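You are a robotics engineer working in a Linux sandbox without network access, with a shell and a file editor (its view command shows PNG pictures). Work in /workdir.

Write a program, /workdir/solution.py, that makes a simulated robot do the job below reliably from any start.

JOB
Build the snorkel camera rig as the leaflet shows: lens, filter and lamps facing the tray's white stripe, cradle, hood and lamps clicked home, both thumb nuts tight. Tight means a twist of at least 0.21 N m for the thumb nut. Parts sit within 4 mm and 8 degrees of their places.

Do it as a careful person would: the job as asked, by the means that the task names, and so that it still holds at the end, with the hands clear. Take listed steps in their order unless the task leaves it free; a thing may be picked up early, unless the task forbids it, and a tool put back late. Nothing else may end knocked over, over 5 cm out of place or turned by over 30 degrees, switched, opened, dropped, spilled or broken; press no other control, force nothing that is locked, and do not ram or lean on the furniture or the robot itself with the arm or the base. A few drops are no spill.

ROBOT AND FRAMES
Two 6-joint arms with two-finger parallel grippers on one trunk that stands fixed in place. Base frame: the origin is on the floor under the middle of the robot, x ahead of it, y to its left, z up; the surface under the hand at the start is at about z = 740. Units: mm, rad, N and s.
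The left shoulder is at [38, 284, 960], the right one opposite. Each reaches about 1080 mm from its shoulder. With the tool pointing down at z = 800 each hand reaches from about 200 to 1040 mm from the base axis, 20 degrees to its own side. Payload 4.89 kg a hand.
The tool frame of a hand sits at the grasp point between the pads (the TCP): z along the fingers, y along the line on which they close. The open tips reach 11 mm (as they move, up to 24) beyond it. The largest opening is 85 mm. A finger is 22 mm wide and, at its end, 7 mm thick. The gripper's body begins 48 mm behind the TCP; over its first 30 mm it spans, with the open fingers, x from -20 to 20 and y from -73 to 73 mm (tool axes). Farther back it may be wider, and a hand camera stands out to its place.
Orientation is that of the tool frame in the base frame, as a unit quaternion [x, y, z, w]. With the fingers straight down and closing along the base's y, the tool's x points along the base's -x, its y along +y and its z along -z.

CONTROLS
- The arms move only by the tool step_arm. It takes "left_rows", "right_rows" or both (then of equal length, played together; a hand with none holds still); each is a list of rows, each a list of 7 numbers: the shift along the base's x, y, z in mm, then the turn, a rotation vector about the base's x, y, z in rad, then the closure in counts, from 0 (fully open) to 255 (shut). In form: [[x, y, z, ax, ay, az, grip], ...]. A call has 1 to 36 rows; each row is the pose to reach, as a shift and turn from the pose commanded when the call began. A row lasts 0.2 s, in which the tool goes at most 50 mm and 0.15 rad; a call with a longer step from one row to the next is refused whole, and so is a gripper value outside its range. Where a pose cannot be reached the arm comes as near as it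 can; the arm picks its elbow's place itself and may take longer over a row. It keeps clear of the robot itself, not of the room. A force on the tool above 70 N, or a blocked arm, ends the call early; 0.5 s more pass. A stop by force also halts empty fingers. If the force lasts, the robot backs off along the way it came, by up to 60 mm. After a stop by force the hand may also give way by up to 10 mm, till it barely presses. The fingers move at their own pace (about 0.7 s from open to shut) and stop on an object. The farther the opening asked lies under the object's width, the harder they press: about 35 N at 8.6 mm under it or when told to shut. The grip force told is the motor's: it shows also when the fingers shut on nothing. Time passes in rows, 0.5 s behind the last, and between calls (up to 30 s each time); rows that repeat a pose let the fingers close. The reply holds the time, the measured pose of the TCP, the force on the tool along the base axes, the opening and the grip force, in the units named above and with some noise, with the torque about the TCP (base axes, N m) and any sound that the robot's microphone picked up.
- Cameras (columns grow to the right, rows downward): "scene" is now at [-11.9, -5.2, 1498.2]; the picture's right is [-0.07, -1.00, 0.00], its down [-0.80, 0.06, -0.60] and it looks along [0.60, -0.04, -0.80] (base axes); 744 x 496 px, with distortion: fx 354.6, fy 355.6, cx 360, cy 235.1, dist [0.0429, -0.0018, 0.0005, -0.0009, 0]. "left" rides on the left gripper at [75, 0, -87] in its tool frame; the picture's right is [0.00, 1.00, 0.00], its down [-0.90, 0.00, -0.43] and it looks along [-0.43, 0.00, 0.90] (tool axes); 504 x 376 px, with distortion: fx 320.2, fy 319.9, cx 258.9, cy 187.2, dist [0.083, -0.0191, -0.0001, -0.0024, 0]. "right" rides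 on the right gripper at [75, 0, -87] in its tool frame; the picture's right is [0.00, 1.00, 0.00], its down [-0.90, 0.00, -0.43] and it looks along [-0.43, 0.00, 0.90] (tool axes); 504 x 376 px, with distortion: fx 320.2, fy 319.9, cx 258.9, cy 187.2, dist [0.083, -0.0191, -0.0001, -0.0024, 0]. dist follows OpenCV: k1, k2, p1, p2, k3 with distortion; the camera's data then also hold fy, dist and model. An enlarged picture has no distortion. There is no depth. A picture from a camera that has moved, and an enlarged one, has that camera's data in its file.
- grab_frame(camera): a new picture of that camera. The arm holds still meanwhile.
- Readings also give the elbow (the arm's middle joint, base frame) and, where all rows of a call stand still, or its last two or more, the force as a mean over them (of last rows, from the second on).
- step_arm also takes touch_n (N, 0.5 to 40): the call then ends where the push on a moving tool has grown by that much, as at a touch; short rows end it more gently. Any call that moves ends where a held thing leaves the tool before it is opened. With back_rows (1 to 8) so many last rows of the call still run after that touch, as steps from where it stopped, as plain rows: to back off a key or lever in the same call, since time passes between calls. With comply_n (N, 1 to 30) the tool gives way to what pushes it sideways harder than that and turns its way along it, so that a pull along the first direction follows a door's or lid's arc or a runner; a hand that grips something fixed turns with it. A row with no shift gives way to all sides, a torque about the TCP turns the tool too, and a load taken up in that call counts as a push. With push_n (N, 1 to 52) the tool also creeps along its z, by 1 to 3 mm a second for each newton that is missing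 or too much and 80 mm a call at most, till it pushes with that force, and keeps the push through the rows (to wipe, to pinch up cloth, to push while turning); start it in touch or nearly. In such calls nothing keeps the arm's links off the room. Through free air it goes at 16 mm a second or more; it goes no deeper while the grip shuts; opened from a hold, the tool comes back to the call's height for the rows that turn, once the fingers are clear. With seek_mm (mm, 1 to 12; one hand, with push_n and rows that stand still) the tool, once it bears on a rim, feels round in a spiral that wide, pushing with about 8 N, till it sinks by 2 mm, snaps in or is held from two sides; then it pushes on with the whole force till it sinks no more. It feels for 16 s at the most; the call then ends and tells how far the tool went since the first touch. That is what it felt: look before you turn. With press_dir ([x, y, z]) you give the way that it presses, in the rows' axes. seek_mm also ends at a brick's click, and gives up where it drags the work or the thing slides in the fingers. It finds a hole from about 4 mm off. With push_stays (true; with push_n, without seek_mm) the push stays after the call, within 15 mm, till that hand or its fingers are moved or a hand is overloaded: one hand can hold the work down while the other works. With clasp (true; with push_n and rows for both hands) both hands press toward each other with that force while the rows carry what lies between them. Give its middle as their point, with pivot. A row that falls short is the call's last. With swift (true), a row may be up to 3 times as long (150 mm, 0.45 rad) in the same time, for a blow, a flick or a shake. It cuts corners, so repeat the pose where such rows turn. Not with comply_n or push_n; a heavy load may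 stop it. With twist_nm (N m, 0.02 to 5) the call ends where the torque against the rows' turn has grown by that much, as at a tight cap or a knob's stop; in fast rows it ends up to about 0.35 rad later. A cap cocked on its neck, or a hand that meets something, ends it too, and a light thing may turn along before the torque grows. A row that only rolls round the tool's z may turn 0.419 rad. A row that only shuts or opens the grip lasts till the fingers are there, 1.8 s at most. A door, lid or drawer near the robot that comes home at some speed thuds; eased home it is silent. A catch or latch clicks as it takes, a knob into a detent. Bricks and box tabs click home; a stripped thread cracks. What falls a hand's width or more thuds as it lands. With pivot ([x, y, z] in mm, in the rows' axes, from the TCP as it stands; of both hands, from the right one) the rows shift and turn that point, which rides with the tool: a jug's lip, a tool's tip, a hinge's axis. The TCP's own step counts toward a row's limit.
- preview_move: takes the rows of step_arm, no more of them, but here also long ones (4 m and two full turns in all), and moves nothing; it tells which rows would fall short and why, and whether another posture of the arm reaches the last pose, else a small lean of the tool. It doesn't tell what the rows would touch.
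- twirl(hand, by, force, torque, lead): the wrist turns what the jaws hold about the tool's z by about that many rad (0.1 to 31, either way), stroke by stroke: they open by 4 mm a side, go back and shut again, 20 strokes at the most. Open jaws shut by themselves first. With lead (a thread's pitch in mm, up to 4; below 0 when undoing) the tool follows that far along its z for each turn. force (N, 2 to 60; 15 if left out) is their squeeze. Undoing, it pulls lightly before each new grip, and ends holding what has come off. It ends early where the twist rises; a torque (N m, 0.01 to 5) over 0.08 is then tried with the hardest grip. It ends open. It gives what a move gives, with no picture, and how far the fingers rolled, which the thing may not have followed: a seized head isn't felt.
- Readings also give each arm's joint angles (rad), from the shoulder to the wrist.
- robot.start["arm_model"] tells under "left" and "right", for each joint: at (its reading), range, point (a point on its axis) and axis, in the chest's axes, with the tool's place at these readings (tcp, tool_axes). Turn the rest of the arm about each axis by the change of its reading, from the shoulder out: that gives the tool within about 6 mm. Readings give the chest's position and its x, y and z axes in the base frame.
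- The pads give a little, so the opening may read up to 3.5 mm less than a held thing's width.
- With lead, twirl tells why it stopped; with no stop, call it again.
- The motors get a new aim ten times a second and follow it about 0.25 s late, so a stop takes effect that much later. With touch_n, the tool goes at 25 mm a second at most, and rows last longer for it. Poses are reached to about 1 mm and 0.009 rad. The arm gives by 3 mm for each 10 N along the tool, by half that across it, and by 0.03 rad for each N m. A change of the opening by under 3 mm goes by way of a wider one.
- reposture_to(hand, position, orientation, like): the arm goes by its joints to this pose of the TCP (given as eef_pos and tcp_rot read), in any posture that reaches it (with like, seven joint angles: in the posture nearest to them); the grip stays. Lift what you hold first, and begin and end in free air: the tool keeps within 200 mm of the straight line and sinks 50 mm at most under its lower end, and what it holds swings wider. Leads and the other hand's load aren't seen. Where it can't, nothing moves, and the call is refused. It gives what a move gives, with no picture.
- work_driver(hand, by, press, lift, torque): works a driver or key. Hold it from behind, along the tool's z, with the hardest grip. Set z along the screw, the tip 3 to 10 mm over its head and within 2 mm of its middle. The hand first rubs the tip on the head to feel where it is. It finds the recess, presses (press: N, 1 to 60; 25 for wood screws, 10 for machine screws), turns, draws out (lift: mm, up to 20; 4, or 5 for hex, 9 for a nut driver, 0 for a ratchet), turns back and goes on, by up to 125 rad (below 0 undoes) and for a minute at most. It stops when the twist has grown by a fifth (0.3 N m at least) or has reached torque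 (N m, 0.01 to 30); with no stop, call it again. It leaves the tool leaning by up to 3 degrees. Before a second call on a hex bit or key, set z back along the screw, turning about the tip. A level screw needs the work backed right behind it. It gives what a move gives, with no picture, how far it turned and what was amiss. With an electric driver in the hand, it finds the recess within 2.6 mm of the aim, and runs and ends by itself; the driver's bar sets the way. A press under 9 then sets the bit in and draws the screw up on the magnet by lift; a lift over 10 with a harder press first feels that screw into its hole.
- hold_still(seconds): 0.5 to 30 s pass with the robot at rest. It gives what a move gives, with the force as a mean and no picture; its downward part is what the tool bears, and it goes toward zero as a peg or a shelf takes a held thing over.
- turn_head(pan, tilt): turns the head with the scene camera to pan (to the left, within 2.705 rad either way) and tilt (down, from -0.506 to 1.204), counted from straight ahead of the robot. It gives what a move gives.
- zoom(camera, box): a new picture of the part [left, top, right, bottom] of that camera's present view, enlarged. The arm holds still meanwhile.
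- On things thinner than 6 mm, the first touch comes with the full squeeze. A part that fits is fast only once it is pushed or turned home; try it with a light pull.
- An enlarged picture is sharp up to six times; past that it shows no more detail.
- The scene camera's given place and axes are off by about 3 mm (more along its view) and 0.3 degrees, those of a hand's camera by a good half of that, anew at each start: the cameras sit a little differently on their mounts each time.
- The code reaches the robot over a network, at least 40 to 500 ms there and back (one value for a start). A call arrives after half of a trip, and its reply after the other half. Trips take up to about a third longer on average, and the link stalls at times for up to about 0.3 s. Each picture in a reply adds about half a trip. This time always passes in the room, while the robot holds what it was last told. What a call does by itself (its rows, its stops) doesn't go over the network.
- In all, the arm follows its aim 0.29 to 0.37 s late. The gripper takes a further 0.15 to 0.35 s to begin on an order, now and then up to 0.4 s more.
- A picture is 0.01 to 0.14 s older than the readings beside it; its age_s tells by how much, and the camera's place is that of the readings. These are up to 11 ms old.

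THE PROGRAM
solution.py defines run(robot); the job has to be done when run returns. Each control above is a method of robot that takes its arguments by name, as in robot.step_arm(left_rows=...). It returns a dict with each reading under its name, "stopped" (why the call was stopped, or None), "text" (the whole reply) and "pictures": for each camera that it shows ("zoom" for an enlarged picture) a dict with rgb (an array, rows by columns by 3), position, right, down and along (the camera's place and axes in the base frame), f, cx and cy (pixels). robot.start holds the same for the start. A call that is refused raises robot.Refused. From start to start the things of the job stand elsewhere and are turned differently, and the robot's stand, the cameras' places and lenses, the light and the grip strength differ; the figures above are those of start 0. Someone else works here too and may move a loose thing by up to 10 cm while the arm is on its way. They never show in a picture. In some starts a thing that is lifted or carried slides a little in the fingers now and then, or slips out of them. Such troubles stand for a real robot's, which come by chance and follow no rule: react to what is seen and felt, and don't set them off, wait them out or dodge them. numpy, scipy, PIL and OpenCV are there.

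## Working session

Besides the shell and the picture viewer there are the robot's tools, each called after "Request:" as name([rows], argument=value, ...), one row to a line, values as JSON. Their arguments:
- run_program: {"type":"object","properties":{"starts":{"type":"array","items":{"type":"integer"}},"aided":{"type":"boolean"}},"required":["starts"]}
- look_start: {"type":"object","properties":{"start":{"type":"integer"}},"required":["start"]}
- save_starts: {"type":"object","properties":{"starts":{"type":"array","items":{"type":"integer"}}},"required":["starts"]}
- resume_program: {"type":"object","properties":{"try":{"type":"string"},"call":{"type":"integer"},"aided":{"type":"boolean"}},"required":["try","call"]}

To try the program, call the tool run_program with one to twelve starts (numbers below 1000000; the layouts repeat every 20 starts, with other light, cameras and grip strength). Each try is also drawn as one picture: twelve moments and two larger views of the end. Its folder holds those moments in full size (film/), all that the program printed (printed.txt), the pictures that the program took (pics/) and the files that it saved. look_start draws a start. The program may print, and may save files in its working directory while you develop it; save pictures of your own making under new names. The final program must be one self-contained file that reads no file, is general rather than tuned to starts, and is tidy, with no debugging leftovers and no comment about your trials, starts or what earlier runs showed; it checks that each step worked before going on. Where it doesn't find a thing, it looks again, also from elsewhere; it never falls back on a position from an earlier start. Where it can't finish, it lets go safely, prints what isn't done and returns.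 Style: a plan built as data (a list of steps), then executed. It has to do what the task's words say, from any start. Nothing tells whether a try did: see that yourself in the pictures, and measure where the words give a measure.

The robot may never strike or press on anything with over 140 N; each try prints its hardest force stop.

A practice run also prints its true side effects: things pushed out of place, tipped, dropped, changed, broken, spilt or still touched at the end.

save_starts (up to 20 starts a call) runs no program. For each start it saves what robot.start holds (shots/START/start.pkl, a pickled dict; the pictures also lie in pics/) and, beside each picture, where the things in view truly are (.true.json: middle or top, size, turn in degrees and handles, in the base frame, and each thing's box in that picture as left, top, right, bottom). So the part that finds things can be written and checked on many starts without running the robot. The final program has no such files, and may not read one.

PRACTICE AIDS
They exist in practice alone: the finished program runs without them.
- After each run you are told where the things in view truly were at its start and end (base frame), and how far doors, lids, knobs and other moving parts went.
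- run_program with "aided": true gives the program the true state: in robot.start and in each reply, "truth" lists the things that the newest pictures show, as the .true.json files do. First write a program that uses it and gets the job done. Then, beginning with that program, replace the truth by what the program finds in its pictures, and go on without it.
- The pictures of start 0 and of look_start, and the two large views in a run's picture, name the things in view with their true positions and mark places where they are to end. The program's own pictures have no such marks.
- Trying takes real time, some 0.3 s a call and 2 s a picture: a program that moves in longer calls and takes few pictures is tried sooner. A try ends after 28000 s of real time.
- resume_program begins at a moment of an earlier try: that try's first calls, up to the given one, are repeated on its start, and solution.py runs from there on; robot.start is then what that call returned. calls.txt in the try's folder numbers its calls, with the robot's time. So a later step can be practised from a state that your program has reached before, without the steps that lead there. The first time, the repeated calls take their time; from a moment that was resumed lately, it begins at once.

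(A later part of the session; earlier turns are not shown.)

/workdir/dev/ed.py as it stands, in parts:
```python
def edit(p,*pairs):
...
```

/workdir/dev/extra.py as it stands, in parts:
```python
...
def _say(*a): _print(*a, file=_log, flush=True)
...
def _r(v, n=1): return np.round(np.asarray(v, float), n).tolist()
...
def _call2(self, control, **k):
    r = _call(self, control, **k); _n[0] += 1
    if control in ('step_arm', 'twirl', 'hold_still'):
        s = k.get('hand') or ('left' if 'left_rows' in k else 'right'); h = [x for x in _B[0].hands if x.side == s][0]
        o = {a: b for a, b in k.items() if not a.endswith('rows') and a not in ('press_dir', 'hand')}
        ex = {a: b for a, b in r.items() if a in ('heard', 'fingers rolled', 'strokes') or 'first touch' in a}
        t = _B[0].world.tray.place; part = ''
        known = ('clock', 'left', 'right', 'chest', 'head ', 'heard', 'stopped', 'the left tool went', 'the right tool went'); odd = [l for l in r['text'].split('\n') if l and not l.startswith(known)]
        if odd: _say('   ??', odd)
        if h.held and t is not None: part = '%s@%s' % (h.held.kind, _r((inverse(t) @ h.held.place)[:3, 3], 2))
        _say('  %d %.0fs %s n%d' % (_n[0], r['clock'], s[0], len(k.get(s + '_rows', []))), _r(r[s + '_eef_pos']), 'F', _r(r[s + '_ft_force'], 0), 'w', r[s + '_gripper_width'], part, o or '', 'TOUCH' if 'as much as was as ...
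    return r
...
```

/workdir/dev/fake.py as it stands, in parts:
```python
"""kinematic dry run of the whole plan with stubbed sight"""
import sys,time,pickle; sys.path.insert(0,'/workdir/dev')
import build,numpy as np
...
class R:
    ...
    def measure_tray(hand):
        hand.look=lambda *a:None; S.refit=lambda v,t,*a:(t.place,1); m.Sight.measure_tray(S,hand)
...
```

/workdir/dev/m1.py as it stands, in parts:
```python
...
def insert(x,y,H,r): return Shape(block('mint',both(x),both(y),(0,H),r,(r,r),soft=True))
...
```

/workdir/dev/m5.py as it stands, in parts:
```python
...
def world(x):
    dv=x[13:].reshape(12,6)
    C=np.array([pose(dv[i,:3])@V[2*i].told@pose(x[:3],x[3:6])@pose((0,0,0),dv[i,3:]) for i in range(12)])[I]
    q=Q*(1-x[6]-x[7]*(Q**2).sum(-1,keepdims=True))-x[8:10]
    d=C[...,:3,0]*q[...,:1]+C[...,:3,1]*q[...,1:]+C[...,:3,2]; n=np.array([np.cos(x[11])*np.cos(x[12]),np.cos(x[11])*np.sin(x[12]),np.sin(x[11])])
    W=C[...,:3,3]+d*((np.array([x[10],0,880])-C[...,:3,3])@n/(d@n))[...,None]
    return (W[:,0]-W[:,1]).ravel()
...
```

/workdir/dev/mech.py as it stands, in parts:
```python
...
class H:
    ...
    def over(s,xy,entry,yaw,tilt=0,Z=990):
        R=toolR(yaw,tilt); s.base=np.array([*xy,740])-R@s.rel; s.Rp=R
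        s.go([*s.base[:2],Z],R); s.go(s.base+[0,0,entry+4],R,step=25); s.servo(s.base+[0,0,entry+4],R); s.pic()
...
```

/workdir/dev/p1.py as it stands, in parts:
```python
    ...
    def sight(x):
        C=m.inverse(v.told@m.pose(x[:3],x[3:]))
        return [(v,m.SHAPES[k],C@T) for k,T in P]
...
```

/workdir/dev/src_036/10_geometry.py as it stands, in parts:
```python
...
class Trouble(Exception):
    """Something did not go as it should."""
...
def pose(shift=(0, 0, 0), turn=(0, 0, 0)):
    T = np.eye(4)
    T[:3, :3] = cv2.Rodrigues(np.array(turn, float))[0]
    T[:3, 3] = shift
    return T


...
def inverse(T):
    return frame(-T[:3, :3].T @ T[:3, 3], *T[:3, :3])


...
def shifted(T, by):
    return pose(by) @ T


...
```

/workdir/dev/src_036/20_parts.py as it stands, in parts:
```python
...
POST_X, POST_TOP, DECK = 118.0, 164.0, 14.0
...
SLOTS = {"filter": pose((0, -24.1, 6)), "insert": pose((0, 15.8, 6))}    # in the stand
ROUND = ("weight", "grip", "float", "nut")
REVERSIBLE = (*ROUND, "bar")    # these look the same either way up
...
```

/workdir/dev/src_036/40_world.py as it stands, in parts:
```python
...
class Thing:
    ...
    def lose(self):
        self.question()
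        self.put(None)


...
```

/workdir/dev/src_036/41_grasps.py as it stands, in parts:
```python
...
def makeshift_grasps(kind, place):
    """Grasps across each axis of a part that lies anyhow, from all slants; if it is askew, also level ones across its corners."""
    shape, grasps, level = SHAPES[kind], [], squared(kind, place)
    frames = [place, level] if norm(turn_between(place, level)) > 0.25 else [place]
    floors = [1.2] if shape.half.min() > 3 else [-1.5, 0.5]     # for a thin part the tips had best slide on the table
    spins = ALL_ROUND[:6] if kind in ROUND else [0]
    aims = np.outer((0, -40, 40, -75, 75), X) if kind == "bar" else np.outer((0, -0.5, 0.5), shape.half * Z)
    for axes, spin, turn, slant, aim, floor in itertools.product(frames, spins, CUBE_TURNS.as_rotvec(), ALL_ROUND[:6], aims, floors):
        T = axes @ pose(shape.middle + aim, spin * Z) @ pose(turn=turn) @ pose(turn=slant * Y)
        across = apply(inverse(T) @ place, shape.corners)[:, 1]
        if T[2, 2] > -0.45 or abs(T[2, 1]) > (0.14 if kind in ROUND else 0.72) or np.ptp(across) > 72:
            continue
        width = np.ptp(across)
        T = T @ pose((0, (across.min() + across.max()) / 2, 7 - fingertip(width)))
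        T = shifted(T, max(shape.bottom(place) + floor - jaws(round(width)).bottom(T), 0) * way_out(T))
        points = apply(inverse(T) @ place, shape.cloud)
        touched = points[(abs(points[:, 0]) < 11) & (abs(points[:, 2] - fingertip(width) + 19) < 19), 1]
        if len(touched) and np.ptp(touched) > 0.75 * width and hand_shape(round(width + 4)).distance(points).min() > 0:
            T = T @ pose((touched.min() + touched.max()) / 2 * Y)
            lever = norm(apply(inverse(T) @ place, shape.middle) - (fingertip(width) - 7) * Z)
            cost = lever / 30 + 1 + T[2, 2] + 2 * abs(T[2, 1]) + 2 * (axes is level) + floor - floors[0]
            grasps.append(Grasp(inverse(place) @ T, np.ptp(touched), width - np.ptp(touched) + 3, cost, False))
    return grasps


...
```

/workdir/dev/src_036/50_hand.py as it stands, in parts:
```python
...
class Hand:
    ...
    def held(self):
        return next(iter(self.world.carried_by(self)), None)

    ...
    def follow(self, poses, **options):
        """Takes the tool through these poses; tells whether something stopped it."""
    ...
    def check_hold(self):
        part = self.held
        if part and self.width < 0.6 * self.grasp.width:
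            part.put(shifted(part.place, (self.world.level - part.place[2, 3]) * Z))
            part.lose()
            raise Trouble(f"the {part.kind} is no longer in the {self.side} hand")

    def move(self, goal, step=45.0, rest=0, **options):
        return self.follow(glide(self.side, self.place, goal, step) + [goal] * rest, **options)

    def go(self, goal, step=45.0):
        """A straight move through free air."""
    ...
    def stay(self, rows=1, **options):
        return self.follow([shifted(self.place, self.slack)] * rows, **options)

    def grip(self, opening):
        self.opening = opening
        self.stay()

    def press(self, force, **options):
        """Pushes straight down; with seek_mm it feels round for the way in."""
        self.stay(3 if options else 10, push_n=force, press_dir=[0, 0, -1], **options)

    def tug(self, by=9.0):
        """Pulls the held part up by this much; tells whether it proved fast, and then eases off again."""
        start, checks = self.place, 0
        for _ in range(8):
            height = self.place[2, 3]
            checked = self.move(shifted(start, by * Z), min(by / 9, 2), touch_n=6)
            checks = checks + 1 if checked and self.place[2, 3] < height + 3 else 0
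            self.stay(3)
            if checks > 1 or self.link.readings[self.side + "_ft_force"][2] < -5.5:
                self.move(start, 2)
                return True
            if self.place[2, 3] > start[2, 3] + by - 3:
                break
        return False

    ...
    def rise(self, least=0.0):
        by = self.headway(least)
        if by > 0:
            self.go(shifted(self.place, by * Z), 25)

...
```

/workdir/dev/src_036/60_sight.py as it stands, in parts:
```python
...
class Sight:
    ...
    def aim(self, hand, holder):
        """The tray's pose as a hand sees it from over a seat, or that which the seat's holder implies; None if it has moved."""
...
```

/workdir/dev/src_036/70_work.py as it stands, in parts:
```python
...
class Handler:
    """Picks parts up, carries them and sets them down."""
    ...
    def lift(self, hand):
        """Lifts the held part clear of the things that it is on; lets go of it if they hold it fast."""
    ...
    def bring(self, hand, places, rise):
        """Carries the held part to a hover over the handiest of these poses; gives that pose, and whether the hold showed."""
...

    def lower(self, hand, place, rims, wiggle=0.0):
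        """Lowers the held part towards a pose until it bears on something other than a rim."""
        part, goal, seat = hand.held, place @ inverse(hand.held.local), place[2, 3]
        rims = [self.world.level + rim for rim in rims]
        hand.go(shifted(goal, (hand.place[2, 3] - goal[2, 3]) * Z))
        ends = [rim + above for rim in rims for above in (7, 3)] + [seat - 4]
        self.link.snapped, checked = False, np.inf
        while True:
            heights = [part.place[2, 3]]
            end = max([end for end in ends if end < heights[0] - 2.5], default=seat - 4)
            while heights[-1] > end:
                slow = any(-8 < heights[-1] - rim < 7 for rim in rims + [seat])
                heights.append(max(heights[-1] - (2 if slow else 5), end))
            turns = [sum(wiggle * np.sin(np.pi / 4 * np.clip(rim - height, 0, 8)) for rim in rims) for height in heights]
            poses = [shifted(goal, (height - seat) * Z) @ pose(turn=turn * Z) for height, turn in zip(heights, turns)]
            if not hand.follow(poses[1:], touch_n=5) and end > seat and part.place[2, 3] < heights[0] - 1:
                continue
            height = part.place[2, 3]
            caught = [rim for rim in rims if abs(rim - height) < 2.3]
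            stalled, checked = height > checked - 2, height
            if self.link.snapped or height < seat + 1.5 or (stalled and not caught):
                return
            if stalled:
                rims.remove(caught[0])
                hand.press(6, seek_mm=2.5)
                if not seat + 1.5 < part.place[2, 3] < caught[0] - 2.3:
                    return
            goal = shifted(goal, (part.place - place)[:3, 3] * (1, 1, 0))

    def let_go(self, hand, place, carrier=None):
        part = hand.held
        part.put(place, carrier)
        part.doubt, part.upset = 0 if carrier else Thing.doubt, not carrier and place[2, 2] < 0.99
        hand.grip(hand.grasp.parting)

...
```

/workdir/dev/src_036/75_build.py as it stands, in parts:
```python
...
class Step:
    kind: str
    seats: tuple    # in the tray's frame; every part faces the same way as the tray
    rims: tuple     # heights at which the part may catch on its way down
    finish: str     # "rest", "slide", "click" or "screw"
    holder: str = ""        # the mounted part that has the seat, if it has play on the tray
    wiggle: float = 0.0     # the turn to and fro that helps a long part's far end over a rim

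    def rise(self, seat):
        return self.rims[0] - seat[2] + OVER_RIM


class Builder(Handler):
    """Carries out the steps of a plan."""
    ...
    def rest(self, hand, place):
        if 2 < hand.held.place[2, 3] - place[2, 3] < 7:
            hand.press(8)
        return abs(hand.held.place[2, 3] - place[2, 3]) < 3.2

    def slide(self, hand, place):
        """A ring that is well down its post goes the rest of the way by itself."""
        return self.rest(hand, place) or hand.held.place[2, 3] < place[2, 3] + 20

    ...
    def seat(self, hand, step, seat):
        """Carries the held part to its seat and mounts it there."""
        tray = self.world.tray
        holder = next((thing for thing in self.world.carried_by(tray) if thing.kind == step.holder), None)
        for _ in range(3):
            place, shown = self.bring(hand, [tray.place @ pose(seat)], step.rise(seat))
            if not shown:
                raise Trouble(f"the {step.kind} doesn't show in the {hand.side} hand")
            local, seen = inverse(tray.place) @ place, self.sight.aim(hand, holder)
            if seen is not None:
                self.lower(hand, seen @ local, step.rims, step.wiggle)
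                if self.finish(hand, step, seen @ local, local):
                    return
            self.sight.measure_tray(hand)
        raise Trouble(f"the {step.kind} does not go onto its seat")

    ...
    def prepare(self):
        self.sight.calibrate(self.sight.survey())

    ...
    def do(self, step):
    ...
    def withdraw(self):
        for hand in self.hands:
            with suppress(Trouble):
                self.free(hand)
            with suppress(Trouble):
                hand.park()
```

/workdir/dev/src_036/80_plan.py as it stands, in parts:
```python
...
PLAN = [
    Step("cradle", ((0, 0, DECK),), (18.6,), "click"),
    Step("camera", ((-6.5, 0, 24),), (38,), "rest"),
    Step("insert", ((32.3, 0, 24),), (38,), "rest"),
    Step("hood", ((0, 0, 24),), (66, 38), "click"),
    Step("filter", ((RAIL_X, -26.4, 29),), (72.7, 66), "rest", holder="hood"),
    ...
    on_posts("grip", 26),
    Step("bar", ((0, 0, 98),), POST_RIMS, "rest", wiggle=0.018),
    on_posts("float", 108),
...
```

```bash
cd /workdir
cat > /tmp/e.py <<'EOF'
import sys; sys.path.insert(0,'/workdir/dev')
from ed import edit
edit('src/50_hand.py',
('''            part.lose()
            raise Trouble(f"the {part.kind} is no longer''','''            part.lose()
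            self.grip(self.grasp.parting)   # the fingers may have shut on a post
            raise Trouble(f"the {part.kind} is no longer'''),
('''    def press(self, force, **options):''','''    def feel(self):
        """The force and the torque on the tool at rest."""
        self.stay(3)
        return [np.array(self.link.readings[f"{self.side}_ft_{name}"]) for name in ("force", "torque")]

    def press(self, force, **options):'''),
('''            self.stay(3)
            if checks > 1 or self.link.readings[self.side + "_ft_force"][2] < -5.5:''','''            if self.feel()[0][2] < -5.5 - WEIGHTS.get(self.held.kind, 0) or checks > 1:'''))
edit('src/20_parts.py',
('''ROUND = ("weight"''','''WEIGHTS = {"bar": 1.5}  # N, where it counts beside a light pull
ROUND = ("weight"'''))
edit('src/70_work.py',
('def lower(self, hand, place, rims, wiggle=0.0):','def lower(self, hand, place, rims):'),
('''            turns = [sum(wiggle * np.sin(np.pi / 4 * np.clip(rim - height, 0, 8)) for rim in rims) for height in heights]
            poses = [shifted(goal, (height - seat) * Z) @ pose(turn=turn * Z) for height, turn in zip(heights, turns)]
            if not hand.follow(poses[1:], touch_n=5)''','''            poses = [shifted(goal, (height - seat) * Z) for height in heights[1:]]
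            if not hand.follow(poses, touch_n=5)'''),
('''            if stalled:
                rims.remove''','''            if caught and (stalled or part.kind in ROUND):  # a second touch would tilt a ring in the fingers
                rims.remove'''),
('''    def let_go(self, hand, place, carrier=None):''','''    def thread(self, hand, place, rims):
        """The same for the bar: at each rim its far end goes first, and is wiggled until the torque shows that it is over."""
        bar, hole, rims = hand.held, pose(POST_X * X), self.world.level + np.array(rims)
        from_hole = inverse(bar.local @ hole)

        def tool(near, far):
            return shifted(place, (near - place[2, 3]) * Z) @ hole @ pose(turn=(far - near) / (2 * POST_X) * Y) @ from_hole

        def lever():
            return hand.feel()[1] @ place[:3, 1]

        def far_end_over(rim):
            hand.go(tool(rim + 5, rim + 5), 4)
            hand.move(tool(rim + 5, rim - 6), 0.7)
            for swing in (0.006, 0.01, 0.014, 0.02):
                if lever() < unborne:
                    return True
                phases = np.arange(1, 25) * np.pi / 12
                hand.follow([bar.place @ hole @ pose(np.sin(phase) * X, swing * np.sin(3 * phase) * Z) @ from_hole for phase in phases])
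            return lever() < unborne

        def near_end_over(rim):
            for _ in range(2):
                hand.move(tool(rim - 5, rim - 6), 1.5, touch_n=5)
                if rim == rims[-1] and abs((bar.place @ hole)[2, 3] - rim) < 2.3:
                    hand.press(6, seek_mm=2.5)
                if (bar.place @ hole)[2, 3] < rim - 2.3:
                    return True
            return False

        hand.go(tool(bar.place[2, 3], bar.place[2, 3]))
        unborne = lever() + 0.14
        if all(far_end_over(rim) and near_end_over(rim) for rim in rims):
            self.lower(hand, shifted(place, (bar.place - place)[:3, 3] * (1, 1, 0)), [])

    def let_go(self, hand, place, carrier=None):'''))
edit('src/75_build.py',
('''    wiggle: float = 0.0     # the turn to and fro that helps a long part's far end over a rim
''','''    descent: str = "lower"  # or "thread"
'''),
('self.lower(hand, seen @ local, step.rims, step.wiggle)','getattr(self, step.descent)(hand, seen @ local, step.rims)'),
('"""A ring that is well down its post goes','"""A part that is well down its post goes'))
edit('src/80_plan.py',('POST_RIMS, "rest", wiggle=0.018)','POST_RIMS, "slide", descent="thread")'))
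edit('src/41_grasps.py',
('''            cost = lever / 30 + 1''','''            uphill = aim @ axes[2, :3] if kind == "bar" else 0     # a bar that is askew on a post locks at its low end
            cost = lever / 30 + uphill / 3 + 1'''))
EOF
python /tmp/e.py && sed -i "s/'F', _r(r\[s + '_ft_force'\], 0), 'w'/'F', _r(r[s + '_ft_force'], 0), *(['Ty %.2f' % (r[s + '_ft_torque'] @ h.held.place[:3, 1])] if h.held and h.held.kind == 'bar' else []), 'w'/" dev/extra.py && cat > dev/bar_t2.py <<'EOF'
# experiment: the real plan with rings let slip on the posts, then the bar threaded over and over
def run(robot):
    B = Builder(robot); B.prepare(); rng = np.random.default_rng(int(robot.start['left_eef_pos'][0] * 10) + _SEED)
    todo = {k: rng.choice([150, 143, 100]) for k in _CASES}
    lower = B.lower
    def lower2(hand, place, rims):
        kind = hand.held.kind
        if kind in todo and rims:
            h = todo.pop(kind)
            lower(hand, shifted(place, (B.world.level + h + 4 - place[2, 3]) * Z), [r for r in rims if r > h])
            _say('=== drop', kind, h)
            hand.grip(min(hand.width + 14, 85)); hand.stay(3); hand.grip(0)
            return lower(hand, place, [r for r in rims if r < h])
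        lower(hand, place, rims)
    B.lower = lower2
    seat = B.seat; count = [0]
    def seat2(hand, step, st):
        tray = B.world.tray
        while step.kind == 'bar' and count[0] < 8:
            k = count[0]; count[0] += 1
            place, shown = B.bring(hand, [tray.place @ pose(st)], step.rise(st))
            local, seen = inverse(tray.place) @ place, B.sight.aim(hand, None)
            if seen is not None:
                err = rng.uniform(-1, 1, 3) * (0.8, 0.8, 2) * (k % 2)
                _say('=== attempt', k, _r(err, 2))
                B.thread(hand, seen @ local @ pose((err[0], (err[1] + err[2]) / 2, 0), (err[1] - err[2]) / 236 * Z), step.rims)
                _say('=== ended %.1f' % (inverse(tray.place) @ hand.held.place)[2, 3])
                B.lift(hand)
            B.sight.measure_tray(hand)
        seat(hand, step, st)
    B.seat = seat2
    try:
        for step in PLAN[:8]: B.do(step); _say('=== done', step.kind)
    except Exception as e: _say(_tb.format_exc()); _print('FAILED', repr(e))
    B.withdraw()
EOF
python dev/build.py && python dev/fake.py "[0]" q | tail -3; python dev/mkdrop.py "['weight','grip']" 1 bar_t2
```

```text
2199 lines
0  | sim 949 s, 313 calls, cpu 18 s
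```

Request:
run_program(starts=[203,204,202,104,111,113,117,109,116,129,131,139], aided=true)

```text
start 203: the program ran to its end; ended at 1099 s after 554 calls; force stops 0; side effects: none; picture: runs/038_start203/film.png
truly, at the start (base frame, mm): camera tray middle [651.0, -140.0, 822.0], turned 10.0 degrees; snorkel camera middle [705.0, 13.0, 761.0], turned -88.0 degrees; anti-fog insert middle [738.0, 220.0, 766.0], turned -67.0 degrees; dive filter middle [703.0, 205.0, 775.0], turned -67.0 degrees; bridge bar middle [430.0, 24.0, 745.0], turned -96.0 degrees; trim weight middle [653.0, -341.0, 746.0], turned -87.0 degrees; hand grip middle [587.0, -317.0, 776.0], turned -112.0 degrees; foam float middle [811.0, -364.0, 754.0], turned 137.0 degrees; trim weight middle [727.0, -410.0, 746.0], turned 172.0 degrees; hand grip middle [837.0, -439.0, 776.0], turned 103.0 degrees; foam float middle [777.0, 8.0, 754.0], turned 170.0 degrees; housing cradle middle [531.0, -10.0, 752.0], turned -154.0 degrees; housing hood middle [453.0, 347.0, 771.0], turned 169.0 degrees; thumb nut middle [686.0, -261.0, 747.0], turned 34.0 degrees; dive lamp middle [594.0, -414.0, 761.0], turned 97.0 degrees; thumb nut middle [417.0, -340.0, 747.0], turned 5.0 degrees
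truly, at the end (base frame, mm): camera tray middle [651.0, -140.0, 822.0], turned 10.0 degrees; snorkel camera middle [645.0, -140.0, 785.0], turned 10.0 degrees; anti-fog insert middle [682.0, -133.0, 784.0], turned 10.0 degrees; dive filter middle [649.0, -167.0, 799.0], turned 10.0 degrees; bridge bar middle [652.0, -139.0, 843.0], turned -169.0 degrees; trim weight middle [767.0, -118.0, 760.0], turned 133.0 degrees; hand grip middle [535.0, -160.0, 802.0], turned -102.0 degrees; foam float middle [811.0, -364.0, 754.0], turned 137.0 degrees; trim weight middle [535.0, -161.0, 760.0], turned 160.0 degrees; hand grip middle [767.0, -119.0, 802.0], turned 155.0 degrees; foam float middle [777.0, 8.0, 754.0], turned 170.0 degrees; housing cradle middle [651.0, -140.0, 766.0], turned 10.0 degrees; housing hood middle [652.0, -143.0, 795.0], turned 10.0 degrees; thumb nut middle [686.0, -261.0, 747.0], turned 34.0 degrees; dive lamp middle [594.0, -414.0, 761.0], turned 97.0 degrees; thumb nut middle [417.0, -340.0, 747.0], turned 5.0 degrees
cradle: the cradle is no longer in the left hand
weight: the weight is no longer in the right hand
grip: the grip is no longer in the right hand

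start 204: the program ran to its end; ended at 1306 s after 634 calls; force stops 0; side effects: none; picture: runs/038_start204/film.png
truly, at the start (base frame, mm): camera tray middle [719.0, 60.0, 822.0], turned -90.0 degrees; snorkel camera middle [977.0, 338.0, 761.0], turned -91.0 degrees; anti-fog insert middle [903.0, 365.0, 766.0], turned -84.0 degrees; dive filter middle [865.0, 362.0, 775.0], turned -84.0 degrees; bridge bar middle [828.0, -22.0, 745.0], turned -85.0 degrees; trim weight middle [703.0, -147.0, 746.0], turned 121.0 degrees; hand grip middle [894.0, 77.0, 776.0], turned 91.0 degrees; foam float middle [616.0, -24.0, 754.0], turned 74.0 degrees; trim weight middle [806.0, -327.0, 746.0], turned 72.0 degrees; hand grip middle [569.0, -129.0, 776.0], turned -64.0 degrees; foam float middle [676.0, -282.0, 754.0], turned 138.0 degrees; housing cradle middle [758.0, 316.0, 752.0], turned -103.0 degrees; housing hood middle [655.0, 460.0, 771.0], turned -156.0 degrees; thumb nut middle [878.0, -372.0, 747.0], turned 106.0 degrees; dive lamp middle [652.0, -365.0, 761.0], turned 175.0 degrees; thumb nut middle [596.0, -214.0, 747.0], turned -154.0 degrees
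truly, at the end (base frame, mm): camera tray middle [718.0, 60.0, 822.0], turned -89.0 degrees; snorkel camera middle [718.0, 67.0, 785.0], turned -89.0 degrees; anti-fog insert middle [719.0, 28.0, 784.0], turned -90.0 degrees; dive filter middle [691.0, 66.0, 799.0], turned -88.0 degrees; bridge bar middle [718.0, 59.0, 843.0], turned -89.0 degrees; trim weight middle [716.0, 179.0, 760.0], turned 131.0 degrees; hand grip middle [720.0, -58.0, 802.0], turned 125.0 degrees; foam float middle [616.0, -24.0, 754.0], turned 74.0 degrees; trim weight middle [719.0, -58.0, 760.0], turned 35.0 degrees; hand grip middle [716.0, 178.0, 802.0], turned -28.0 degrees; foam float middle [676.0, -282.0, 754.0], turned 138.0 degrees; housing cradle middle [718.0, 60.0, 766.0], turned -89.0 degrees; housing hood middle [714.0, 60.0, 795.0], turned -89.0 degrees; thumb nut middle [878.0, -372.0, 747.0], turned 106.0 degrees; dive lamp middle [652.0, -365.0, 761.0], turned 175.0 degrees; thumb nut middle [596.0, -214.0, 747.0], turned -154.0 degrees
camera: the camera has moved
weight: the weight is no longer in the right hand
grip: the grip is no longer in the left hand
bar: the bar is caught
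bar: the bar is caught
bar: the bar is caught

start 202: the program ran to its end; ended at 1068 s after 576 calls; force stops 0; side effects: none; picture: runs/038_start202/film.png
truly, at the start (base frame, mm): camera tray middle [590.0, 135.0, 822.0], turned -99.0 degrees; snorkel camera middle [824.0, 305.0, 761.0], turned -80.0 degrees; anti-fog insert middle [787.0, 421.0, 766.0], turned -70.0 degrees; dive filter middle [751.0, 408.0, 775.0], turned -70.0 degrees; bridge bar middle [709.0, 147.0, 745.0], turned 82.0 degrees; trim weight middle [568.0, -153.0, 746.0], turned -103.0 degrees; hand grip middle [476.0, 60.0, 776.0], turned 12.0 degrees; foam float middle [633.0, -297.0, 754.0], turned 142.0 degrees; trim weight middle [506.0, -76.0, 746.0], turned -75.0 degrees; hand grip middle [575.0, -59.0, 776.0], turned -76.0 degrees; foam float middle [734.0, -85.0, 754.0], turned 67.0 degrees; housing cradle middle [591.0, 415.0, 752.0], turned -130.0 degrees; housing hood middle [404.0, 363.0, 771.0], turned 32.0 degrees; thumb nut middle [528.0, -304.0, 747.0], turned 160.0 degrees; dive lamp middle [835.0, -261.0, 761.0], turned 74.0 degrees; thumb nut middle [391.0, -135.0, 747.0], turned 100.0 degrees
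truly, at the end (base frame, mm): camera tray middle [590.0, 135.0, 822.0], turned -99.0 degrees; snorkel camera middle [592.0, 142.0, 785.0], turned -99.0 degrees; anti-fog insert middle [585.0, 104.0, 784.0], turned -99.0 degrees; dive filter middle [565.0, 146.0, 799.0], turned -99.0 degrees; bridge bar middle [590.0, 136.0, 843.0], turned 81.0 degrees; trim weight middle [572.0, 19.0, 760.0], turned -128.0 degrees; hand grip middle [609.0, 251.0, 802.0], turned -11.0 degrees; foam float middle [633.0, -297.0, 754.0], turned 142.0 degrees; trim weight middle [609.0, 252.0, 760.0], turned -58.0 degrees; hand grip middle [571.0, 18.0, 802.0], turned -71.0 degrees; foam float middle [734.0, -85.0, 754.0], turned 67.0 degrees; housing cradle middle [590.0, 135.0, 766.0], turned -99.0 degrees; housing hood middle [586.0, 136.0, 795.0], turned -99.0 degrees; thumb nut middle [528.0, -304.0, 747.0], turned 160.0 degrees; dive lamp middle [835.0, -261.0, 761.0], turned 74.0 degrees; thumb nut middle [391.0, -135.0, 747.0], turned 100.0 degrees
camera: the camera is no longer in the left hand
weight: the weight is no longer in the right hand
grip: the right hand can't put the grip there

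start 104: the program ran to its end; ended at 1197 s after 536 calls; force stops 0; side effects: none; picture: runs/038_start104/film.png
truly, at the start (base frame, mm): camera tray middle [719.0, 60.0, 822.0], turned -90.0 degrees; snorkel camera middle [977.0, 338.0, 761.0], turned -91.0 degrees; anti-fog insert middle [903.0, 365.0, 766.0], turned -84.0 degrees; dive filter middle [865.0, 362.0, 775.0], turned -84.0 degrees; bridge bar middle [828.0, -22.0, 745.0], turned -85.0 degrees; trim weight middle [703.0, -147.0, 746.0], turned 121.0 degrees; hand grip middle [894.0, 77.0, 776.0], turned 91.0 degrees; foam float middle [616.0, -24.0, 754.0], turned 74.0 degrees; trim weight middle [806.0, -327.0, 746.0], turned 72.0 degrees; hand grip middle [569.0, -129.0, 776.0], turned -64.0 degrees; foam float middle [676.0, -282.0, 754.0], turned 138.0 degrees; housing cradle middle [758.0, 316.0, 752.0], turned -103.0 degrees; housing hood middle [655.0, 460.0, 771.0], turned -156.0 degrees; thumb nut middle [878.0, -372.0, 747.0], turned 106.0 degrees; dive lamp middle [652.0, -365.0, 761.0], turned 175.0 degrees; thumb nut middle [596.0, -214.0, 747.0], turned -154.0 degrees
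truly, at the end (base frame, mm): camera tray middle [721.0, 60.0, 822.0], turned -89.0 degrees; snorkel camera middle [722.0, 67.0, 785.0], turned -89.0 degrees; anti-fog insert middle [722.0, 27.0, 784.0], turned -89.0 degrees; dive filter middle [695.0, 66.0, 799.0], turned -89.0 degrees; bridge bar middle [721.0, 60.0, 843.0], turned -89.0 degrees; trim weight middle [719.0, 178.0, 760.0], turned 137.0 degrees; hand grip middle [723.0, -58.0, 802.0], turned 141.0 degrees; foam float middle [616.0, -24.0, 754.0], turned 74.0 degrees; trim weight middle [724.0, -58.0, 760.0], turned 35.0 degrees; hand grip middle [719.0, 178.0, 802.0], turned -31.0 degrees; foam float middle [676.0, -282.0, 754.0], turned 138.0 degrees; housing cradle middle [721.0, 60.0, 766.0], turned -89.0 degrees; housing hood middle [717.0, 60.0, 795.0], turned -89.0 degrees; thumb nut middle [878.0, -372.0, 747.0], turned 106.0 degrees; dive lamp middle [652.0, -365.0, 761.0], turned 175.0 degrees; thumb nut middle [596.0, -214.0, 747.0], turned -154.0 degrees
a click has popped open
weight: the weight is no longer in the right hand

start 111: the program ran to its end; ended at 998 s after 504 calls; force stops 0; side effects: none; picture: runs/038_start111/film.png
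truly, at the start (base frame, mm): camera tray middle [579.0, -53.0, 822.0], turned -76.0 degrees; snorkel camera middle [735.0, 77.0, 761.0], turned 76.0 degrees; anti-fog insert middle [735.0, 239.0, 766.0], turned -65.0 degrees; dive filter middle [700.0, 223.0, 775.0], turned -65.0 degrees; bridge bar middle [823.0, -138.0, 745.0], turned 83.0 degrees; trim weight middle [567.0, -305.0, 746.0], turned -38.0 degrees; hand grip middle [904.0, -279.0, 776.0], turned -60.0 degrees; foam float middle [788.0, -366.0, 754.0], turned -70.0 degrees; trim weight middle [717.0, -192.0, 746.0], turned -47.0 degrees; hand grip middle [756.0, -7.0, 776.0], turned 177.0 degrees; foam float middle [545.0, -418.0, 754.0], turned 168.0 degrees; housing cradle middle [541.0, 380.0, 752.0], turned 117.0 degrees; housing hood middle [538.0, 172.0, 771.0], turned -103.0 degrees; thumb nut middle [684.0, -471.0, 747.0], turned -40.0 degrees; dive lamp middle [761.0, -506.0, 761.0], turned 42.0 degrees; thumb nut middle [691.0, -317.0, 747.0], turned -109.0 degrees
truly, at the end (base frame, mm): camera tray middle [579.0, -53.0, 822.0], turned -76.0 degrees; snorkel camera middle [577.0, -48.0, 785.0], turned -76.0 degrees; anti-fog insert middle [586.0, -84.0, 784.0], turned -76.0 degrees; dive filter middle [552.0, -54.0, 799.0], turned -76.0 degrees; bridge bar middle [580.0, -54.0, 843.0], turned -76.0 degrees; trim weight middle [549.0, 61.0, 760.0], turned -38.0 degrees; hand grip middle [550.0, 61.0, 802.0], turned -38.0 degrees; foam float middle [788.0, -366.0, 754.0], turned -70.0 degrees; trim weight middle [608.0, -168.0, 760.0], turned -79.0 degrees; hand grip middle [608.0, -168.0, 802.0], turned 164.0 degrees; foam float middle [545.0, -418.0, 754.0], turned 168.0 degrees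; housing cradle middle [579.0, -53.0, 766.0], turned -76.0 degrees; housing hood middle [575.0, -54.0, 795.0], turned -76.0 degrees; thumb nut middle [684.0, -471.0, 747.0], turned -40.0 degrees; dive lamp middle [761.0, -506.0, 761.0], turned 42.0 degrees; thumb nut middle [691.0, -317.0, 747.0], turned -109.0 degrees
weight: the weight is no longer in the left hand
grip: the grip is no longer in the left hand

start 113: the program ran to its end; ended at 1079 s after 524 calls; force stops 0; side effects: none; picture: runs/038_start113/film.png
truly, at the start (base frame, mm): camera tray middle [669.0, 10.0, 822.0], turned -90.0 degrees; snorkel camera middle [449.0, 235.0, 761.0], turned 152.0 degrees; anti-fog insert middle [818.0, 282.0, 766.0], turned -101.0 degrees; dive filter middle [781.0, 289.0, 775.0], turned -101.0 degrees; bridge bar middle [819.0, 41.0, 745.0], turned 92.0 degrees; trim weight middle [440.0, -154.0, 746.0], turned 19.0 degrees; hand grip middle [649.0, -202.0, 776.0], turned 154.0 degrees; foam float middle [730.0, -204.0, 754.0], turned 142.0 degrees; trim weight middle [826.0, -238.0, 746.0], turned -35.0 degrees; hand grip middle [702.0, -393.0, 776.0], turned -141.0 degrees; foam float middle [529.0, -30.0, 754.0], turned -177.0 degrees; housing cradle middle [809.0, 407.0, 752.0], turned 170.0 degrees; housing hood middle [606.0, 242.0, 771.0], turned -151.0 degrees; thumb nut middle [816.0, -152.0, 747.0], turned 46.0 degrees; dive lamp middle [965.0, -327.0, 761.0], turned 68.0 degrees; thumb nut middle [529.0, -247.0, 747.0], turned 67.0 degrees
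truly, at the end (base frame, mm): camera tray middle [668.0, 10.0, 822.0], turned -90.0 degrees; snorkel camera middle [669.0, 17.0, 785.0], turned -90.0 degrees; anti-fog insert middle [669.0, -22.0, 784.0], turned -90.0 degrees; dive filter middle [643.0, 16.0, 799.0], turned -89.0 degrees; bridge bar middle [668.0, 10.0, 843.0], turned 90.0 degrees; trim weight middle [668.0, 129.0, 760.0], turned 80.0 degrees; hand grip middle [670.0, -108.0, 802.0], turned 163.0 degrees; foam float middle [730.0, -204.0, 754.0], turned 142.0 degrees; trim weight middle [669.0, -108.0, 760.0], turned -33.0 degrees; hand grip middle [667.0, 128.0, 802.0], turned -98.0 degrees; foam float middle [529.0, -30.0, 754.0], turned -177.0 degrees; housing cradle middle [668.0, 10.0, 766.0], turned -90.0 degrees; housing hood middle [665.0, 10.0, 795.0], turned -89.0 degrees; thumb nut middle [816.0, -152.0, 747.0], turned 46.0 degrees; dive lamp middle [965.0, -327.0, 761.0], turned 68.0 degrees; thumb nut middle [529.0, -247.0, 747.0], turned 67.0 degrees
weight: the weight is no longer in the right hand
grip: the grip is no longer in the right hand

start 117: the program ran to its end; ended at 1212 s after 538 calls; force stops 0; side effects: none; picture: runs/038_start117/film.png
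truly, at the start (base frame, mm): camera tray middle [625.0, 79.0, 822.0], turned 82.0 degrees; snorkel camera middle [758.0, 139.0, 761.0], turned -98.0 degrees; dive filter middle [795.0, 408.0, 775.0], turned -61.0 degrees; bridge bar middle [877.0, 96.0, 745.0], turned -78.0 degrees; trim weight middle [602.0, -387.0, 746.0], turned 144.0 degrees; hand grip middle [773.0, -18.0, 776.0], turned -45.0 degrees; foam float middle [783.0, -317.0, 754.0], turned 89.0 degrees; trim weight middle [608.0, -267.0, 746.0], turned 100.0 degrees; hand grip middle [909.0, -219.0, 776.0], turned -14.0 degrees; foam float middle [834.0, -126.0, 754.0], turned 120.0 degrees; housing cradle middle [506.0, 324.0, 752.0], turned -98.0 degrees; housing hood middle [686.0, 296.0, 771.0], turned 106.0 degrees; thumb nut middle [757.0, -182.0, 747.0], turned -25.0 degrees; dive lamp middle [703.0, -331.0, 761.0], turned -132.0 degrees; thumb nut middle [771.0, -469.0, 747.0], turned 92.0 degrees; dive lamp middle [783.0, 254.0, 761.0], turned 158.0 degrees
truly, at the end (base frame, mm): camera tray middle [624.0, 79.0, 822.0], turned 82.0 degrees; snorkel camera middle [622.0, 72.0, 785.0], turned 82.0 degrees; anti-fog insert middle [627.0, 111.0, 784.0], turned 82.0 degrees; dive filter middle [648.0, 69.0, 799.0], turned 83.0 degrees; bridge bar middle [623.0, 79.0, 843.0], turned 82.0 degrees; trim weight middle [607.0, -38.0, 760.0], turned -152.0 degrees; hand grip middle [608.0, -38.0, 802.0], turned -49.0 degrees; foam float middle [783.0, -317.0, 754.0], turned 89.0 degrees; trim weight middle [640.0, 196.0, 760.0], turned 129.0 degrees; hand grip middle [640.0, 196.0, 802.0], turned 14.0 degrees; foam float middle [834.0, -126.0, 754.0], turned 120.0 degrees; housing cradle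 middle [624.0, 79.0, 766.0], turned 82.0 degrees; housing hood middle [627.0, 79.0, 795.0], turned 82.0 degrees; thumb nut middle [757.0, -182.0, 747.0], turned -25.0 degrees; dive lamp middle [703.0, -331.0, 761.0], turned -132.0 degrees; thumb nut middle [771.0, -469.0, 747.0], turned 92.0 degrees
weight: the weight is no longer in the left hand
grip: the grip is no longer in the right hand

start 109: the program ran to its end; ended at 895 s after 442 calls; force stops 0; side effects: none; picture: runs/038_start109/film.png
truly, at the start (base frame, mm): camera tray middle [487.0, 13.0, 822.0], turned 68.0 degrees; snorkel camera middle [685.0, 259.0, 761.0], turned 112.0 degrees; anti-fog insert middle [772.0, 377.0, 766.0], turned -74.0 degrees; dive filter middle [735.0, 367.0, 775.0], turned -74.0 degrees; bridge bar middle [732.0, -15.0, 745.0], turned -89.0 degrees; trim weight middle [664.0, -54.0, 746.0], turned 107.0 degrees; hand grip middle [776.0, -207.0, 776.0], turned -162.0 degrees; foam float middle [646.0, 42.0, 754.0], turned -102.0 degrees; trim weight middle [541.0, -336.0, 746.0], turned 59.0 degrees; hand grip middle [726.0, -292.0, 776.0], turned -59.0 degrees; foam float middle [511.0, -208.0, 754.0], turned -14.0 degrees; housing cradle middle [644.0, 142.0, 752.0], turned 8.0 degrees; housing hood middle [428.0, 322.0, 771.0], turned 97.0 degrees; thumb nut middle [850.0, -352.0, 747.0], turned -72.0 degrees; dive lamp middle [640.0, -138.0, 761.0], turned 20.0 degrees; thumb nut middle [662.0, -454.0, 747.0], turned -75.0 degrees
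truly, at the end (base frame, mm): camera tray middle [487.0, 13.0, 822.0], turned 68.0 degrees; snorkel camera middle [484.0, 8.0, 785.0], turned 69.0 degrees; anti-fog insert middle [499.0, 43.0, 784.0], turned 68.0 degrees; dive filter middle [510.0, -2.0, 799.0], turned 68.0 degrees; bridge bar middle [486.0, 13.0, 843.0], turned -112.0 degrees; trim weight middle [531.0, 123.0, 760.0], turned 146.0 degrees; hand grip middle [443.0, -97.0, 802.0], turned -80.0 degrees; foam float middle [646.0, 42.0, 754.0], turned -102.0 degrees; trim weight middle [443.0, -97.0, 760.0], turned -177.0 degrees; hand grip middle [530.0, 123.0, 802.0], turned 2.0 degrees; foam float middle [511.0, -208.0, 754.0], turned -14.0 degrees; housing cradle middle [487.0, 13.0, 766.0], turned 69.0 degrees; housing hood middle [490.0, 12.0, 795.0], turned 68.0 degrees; thumb nut middle [850.0, -352.0, 747.0], turned -72.0 degrees; dive lamp middle [640.0, -138.0, 761.0], turned 20.0 degrees; thumb nut middle [662.0, -454.0, 747.0], turned -75.0 degrees
insert: the stand has moved
weight: the weight is no longer in the right hand
grip: the right hand can't put the grip there
grip: the grip is no longer in the right hand
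bar: the bar is caught

start 116: the program ran to its end; ended at 1391 s after 719 calls; force stops 0; side effects: none; picture: runs/038_start116/film.png
truly, at the start (base frame, mm): camera tray middle [669.0, -90.0, 822.0], turned -90.0 degrees; snorkel camera middle [757.0, 153.0, 761.0], turned 169.0 degrees; anti-fog insert middle [783.0, 231.0, 766.0], turned -91.0 degrees; dive filter middle [744.0, 232.0, 775.0], turned -91.0 degrees; bridge bar middle [743.0, -80.0, 745.0], turned -91.0 degrees; trim weight middle [564.0, -67.0, 746.0], turned 142.0 degrees; hand grip middle [778.0, -378.0, 776.0], turned -58.0 degrees; foam float middle [437.0, -356.0, 754.0], turned 117.0 degrees; trim weight middle [818.0, -475.0, 746.0], turned 32.0 degrees; hand grip middle [704.0, -324.0, 776.0], turned 132.0 degrees; foam float middle [660.0, -436.0, 754.0], turned 73.0 degrees; housing cradle middle [616.0, 159.0, 752.0], turned -65.0 degrees; housing hood middle [506.0, 273.0, 771.0], turned 5.0 degrees; thumb nut middle [515.0, -376.0, 747.0], turned -61.0 degrees; dive lamp middle [717.0, -563.0, 761.0], turned 144.0 degrees; thumb nut middle [540.0, -269.0, 747.0], turned 47.0 degrees
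truly, at the end (base frame, mm): camera tray middle [669.0, -91.0, 822.0], turned -91.0 degrees; snorkel camera middle [669.0, -84.0, 785.0], turned -91.0 degrees; anti-fog insert middle [669.0, -124.0, 784.0], turned -91.0 degrees; dive filter middle [642.0, -85.0, 799.0], turned -90.0 degrees; bridge bar middle [669.0, -92.0, 843.0], turned -91.0 degrees; trim weight middle [670.0, 27.0, 760.0], turned 78.0 degrees; hand grip middle [667.0, -208.0, 802.0], turned -44.0 degrees; foam float middle [437.0, -356.0, 754.0], turned 117.0 degrees; trim weight middle [667.0, -209.0, 760.0], turned 30.0 degrees; hand grip middle [671.0, 27.0, 802.0], turned 165.0 degrees; foam float middle [660.0, -436.0, 754.0], turned 73.0 degrees; housing cradle middle [669.0, -91.0, 766.0], turned -91.0 degrees; housing hood middle [665.0, -91.0, 795.0], turned -91.0 degrees; thumb nut middle [515.0, -376.0, 747.0], turned -61.0 degrees; dive lamp middle [717.0, -563.0, 761.0], turned 144.0 degrees; thumb nut middle [540.0, -269.0, 747.0], turned 47.0 degrees
weight: the weight is no longer in the right hand
grip: the grip is no longer in the right hand
bar: the bar is caught
bar: the bar is caught
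bar: the bar is caught
bar: the bar is caught

start 129: the program ran to its end; ended at 1098 s after 535 calls; force stops 0; side effects: none; picture: runs/038_start129/film.png
truly, at the start (base frame, mm): camera tray middle [487.0, 13.0, 822.0], turned 68.0 degrees; snorkel camera middle [685.0, 259.0, 761.0], turned 112.0 degrees; anti-fog insert middle [772.0, 377.0, 766.0], turned -74.0 degrees; dive filter middle [735.0, 367.0, 775.0], turned -74.0 degrees; bridge bar middle [732.0, -15.0, 745.0], turned -89.0 degrees; trim weight middle [664.0, -54.0, 746.0], turned 107.0 degrees; hand grip middle [776.0, -207.0, 776.0], turned -162.0 degrees; foam float middle [646.0, 42.0, 754.0], turned -102.0 degrees; trim weight middle [541.0, -336.0, 746.0], turned 59.0 degrees; hand grip middle [726.0, -292.0, 776.0], turned -59.0 degrees; foam float middle [511.0, -208.0, 754.0], turned -14.0 degrees; housing cradle middle [644.0, 142.0, 752.0], turned 8.0 degrees; housing hood middle [428.0, 322.0, 771.0], turned 97.0 degrees; thumb nut middle [850.0, -352.0, 747.0], turned -72.0 degrees; dive lamp middle [640.0, -138.0, 761.0], turned 20.0 degrees; thumb nut middle [662.0, -454.0, 747.0], turned -75.0 degrees
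truly, at the end (base frame, mm): camera tray middle [487.0, 14.0, 822.0], turned 69.0 degrees; snorkel camera middle [484.0, 8.0, 785.0], turned 69.0 degrees; anti-fog insert middle [499.0, 44.0, 784.0], turned 70.0 degrees; dive filter middle [508.0, -2.0, 799.0], turned 69.0 degrees; bridge bar middle [487.0, 13.0, 843.0], turned -111.0 degrees; trim weight middle [530.0, 124.0, 760.0], turned 129.0 degrees; hand grip middle [444.0, -96.0, 802.0], turned -63.0 degrees; foam float middle [646.0, 42.0, 754.0], turned -102.0 degrees; trim weight middle [444.0, -96.0, 760.0], turned -137.0 degrees; hand grip middle [530.0, 124.0, 802.0], turned -6.0 degrees; foam float middle [511.0, -208.0, 754.0], turned -14.0 degrees; housing cradle middle [487.0, 14.0, 766.0], turned 69.0 degrees; housing hood middle [490.0, 13.0, 795.0], turned 69.0 degrees; thumb nut middle [850.0, -352.0, 747.0], turned -72.0 degrees; dive lamp middle [640.0, -138.0, 761.0], turned 20.0 degrees; thumb nut middle [662.0, -454.0, 747.0], turned -75.0 degrees
weight: the weight is no longer in the right hand
grip: the grip is no longer in the right hand

start 131: the program ran to its end; ended at 1106 s after 573 calls; force stops 0; side effects: none; picture: runs/038_start131/film.png
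truly, at the start (base frame, mm): camera tray middle [579.0, -53.0, 822.0], turned -76.0 degrees; snorkel camera middle [735.0, 77.0, 761.0], turned 76.0 degrees; anti-fog insert middle [735.0, 240.0, 766.0], turned -65.0 degrees; dive filter middle [700.0, 224.0, 775.0], turned -65.0 degrees; bridge bar middle [823.0, -137.0, 745.0], turned 83.0 degrees; trim weight middle [568.0, -305.0, 746.0], turned -38.0 degrees; hand grip middle [904.0, -279.0, 776.0], turned -60.0 degrees; foam float middle [788.0, -366.0, 754.0], turned -70.0 degrees; trim weight middle [717.0, -192.0, 746.0], turned -47.0 degrees; hand grip middle [756.0, -7.0, 776.0], turned 177.0 degrees; foam float middle [545.0, -418.0, 754.0], turned 168.0 degrees; housing cradle middle [541.0, 381.0, 752.0], turned 117.0 degrees; housing hood middle [538.0, 172.0, 771.0], turned -103.0 degrees; thumb nut middle [684.0, -470.0, 747.0], turned -40.0 degrees; dive lamp middle [762.0, -506.0, 761.0], turned 42.0 degrees; thumb nut middle [691.0, -317.0, 747.0], turned -109.0 degrees
truly, at the end (base frame, mm): camera tray middle [579.0, -53.0, 822.0], turned -76.0 degrees; snorkel camera middle [578.0, -46.0, 785.0], turned -76.0 degrees; anti-fog insert middle [587.0, -84.0, 784.0], turned -76.0 degrees; dive filter middle [551.0, -52.0, 799.0], turned -76.0 degrees; bridge bar middle [578.0, -54.0, 843.0], turned -76.0 degrees; trim weight middle [550.0, 61.0, 760.0], turned -43.0 degrees; hand grip middle [549.0, 61.0, 802.0], turned -33.0 degrees; foam float middle [788.0, -366.0, 754.0], turned -70.0 degrees; trim weight middle [608.0, -167.0, 760.0], turned -77.0 degrees; hand grip middle [608.0, -167.0, 802.0], turned 171.0 degrees; foam float middle [545.0, -418.0, 754.0], turned 168.0 degrees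; housing cradle middle [579.0, -53.0, 766.0], turned -76.0 degrees; housing hood middle [575.0, -54.0, 795.0], turned -76.0 degrees; thumb nut middle [684.0, -470.0, 747.0], turned -40.0 degrees; dive lamp middle [762.0, -506.0, 761.0], turned 42.0 degrees; thumb nut middle [691.0, -317.0, 747.0], turned -109.0 degrees
weight: the weight is no longer in the left hand
grip: the grip is no longer in the left hand
bar: the bar is caught

start 139: the program ran to its end; ended at 962 s after 506 calls; force stops 0; side effects: none; picture: runs/038_start139/film.png
truly, at the start (base frame, mm): camera tray middle [669.0, 60.0, 822.0], turned -90.0 degrees; snorkel camera middle [820.0, 422.0, 761.0], turned -89.0 degrees; anti-fog insert middle [738.0, 329.0, 766.0], turned -119.0 degrees; dive filter middle [705.0, 348.0, 775.0], turned -119.0 degrees; bridge bar middle [811.0, 78.0, 745.0], turned -72.0 degrees; trim weight middle [470.0, -151.0, 746.0], turned 77.0 degrees; hand grip middle [482.0, 44.0, 776.0], turned -121.0 degrees; foam float middle [556.0, 64.0, 754.0], turned 116.0 degrees; trim weight middle [760.0, -416.0, 746.0], turned 38.0 degrees; hand grip middle [493.0, -276.0, 776.0], turned -107.0 degrees; foam float middle [836.0, -302.0, 754.0], turned 61.0 degrees; housing cradle middle [546.0, 183.0, 752.0], turned -58.0 degrees; housing hood middle [544.0, 420.0, 771.0], turned -48.0 degrees; thumb nut middle [732.0, -305.0, 747.0], turned -137.0 degrees; dive lamp middle [766.0, -139.0, 761.0], turned -165.0 degrees; thumb nut middle [541.0, -214.0, 747.0], turned -130.0 degrees
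truly, at the end (base frame, mm): camera tray middle [670.0, 61.0, 822.0], turned -91.0 degrees; snorkel camera middle [669.0, 67.0, 785.0], turned -91.0 degrees; anti-fog insert middle [669.0, 29.0, 784.0], turned -91.0 degrees; dive filter middle [643.0, 67.0, 799.0], turned -90.0 degrees; bridge bar middle [671.0, 60.0, 843.0], turned -91.0 degrees; trim weight middle [671.0, 179.0, 760.0], turned 129.0 degrees; hand grip middle [668.0, -57.0, 802.0], turned -167.0 degrees; foam float middle [556.0, 64.0, 754.0], turned 116.0 degrees; trim weight middle [669.0, -57.0, 760.0], turned 84.0 degrees; hand grip middle [671.0, 179.0, 802.0], turned -53.0 degrees; foam float middle [836.0, -302.0, 754.0], turned 61.0 degrees; housing cradle middle [670.0, 61.0, 766.0], turned -91.0 degrees; housing hood middle [666.0, 61.0, 795.0], turned -90.0 degrees; thumb nut middle [732.0, -305.0, 747.0], turned -137.0 degrees; dive lamp middle [766.0, -139.0, 761.0], turned -165.0 degrees; thumb nut middle [541.0, -214.0, 747.0], turned -130.0 degrees
weight: the weight is no longer in the right hand
grip: the grip is no longer in the left hand
```

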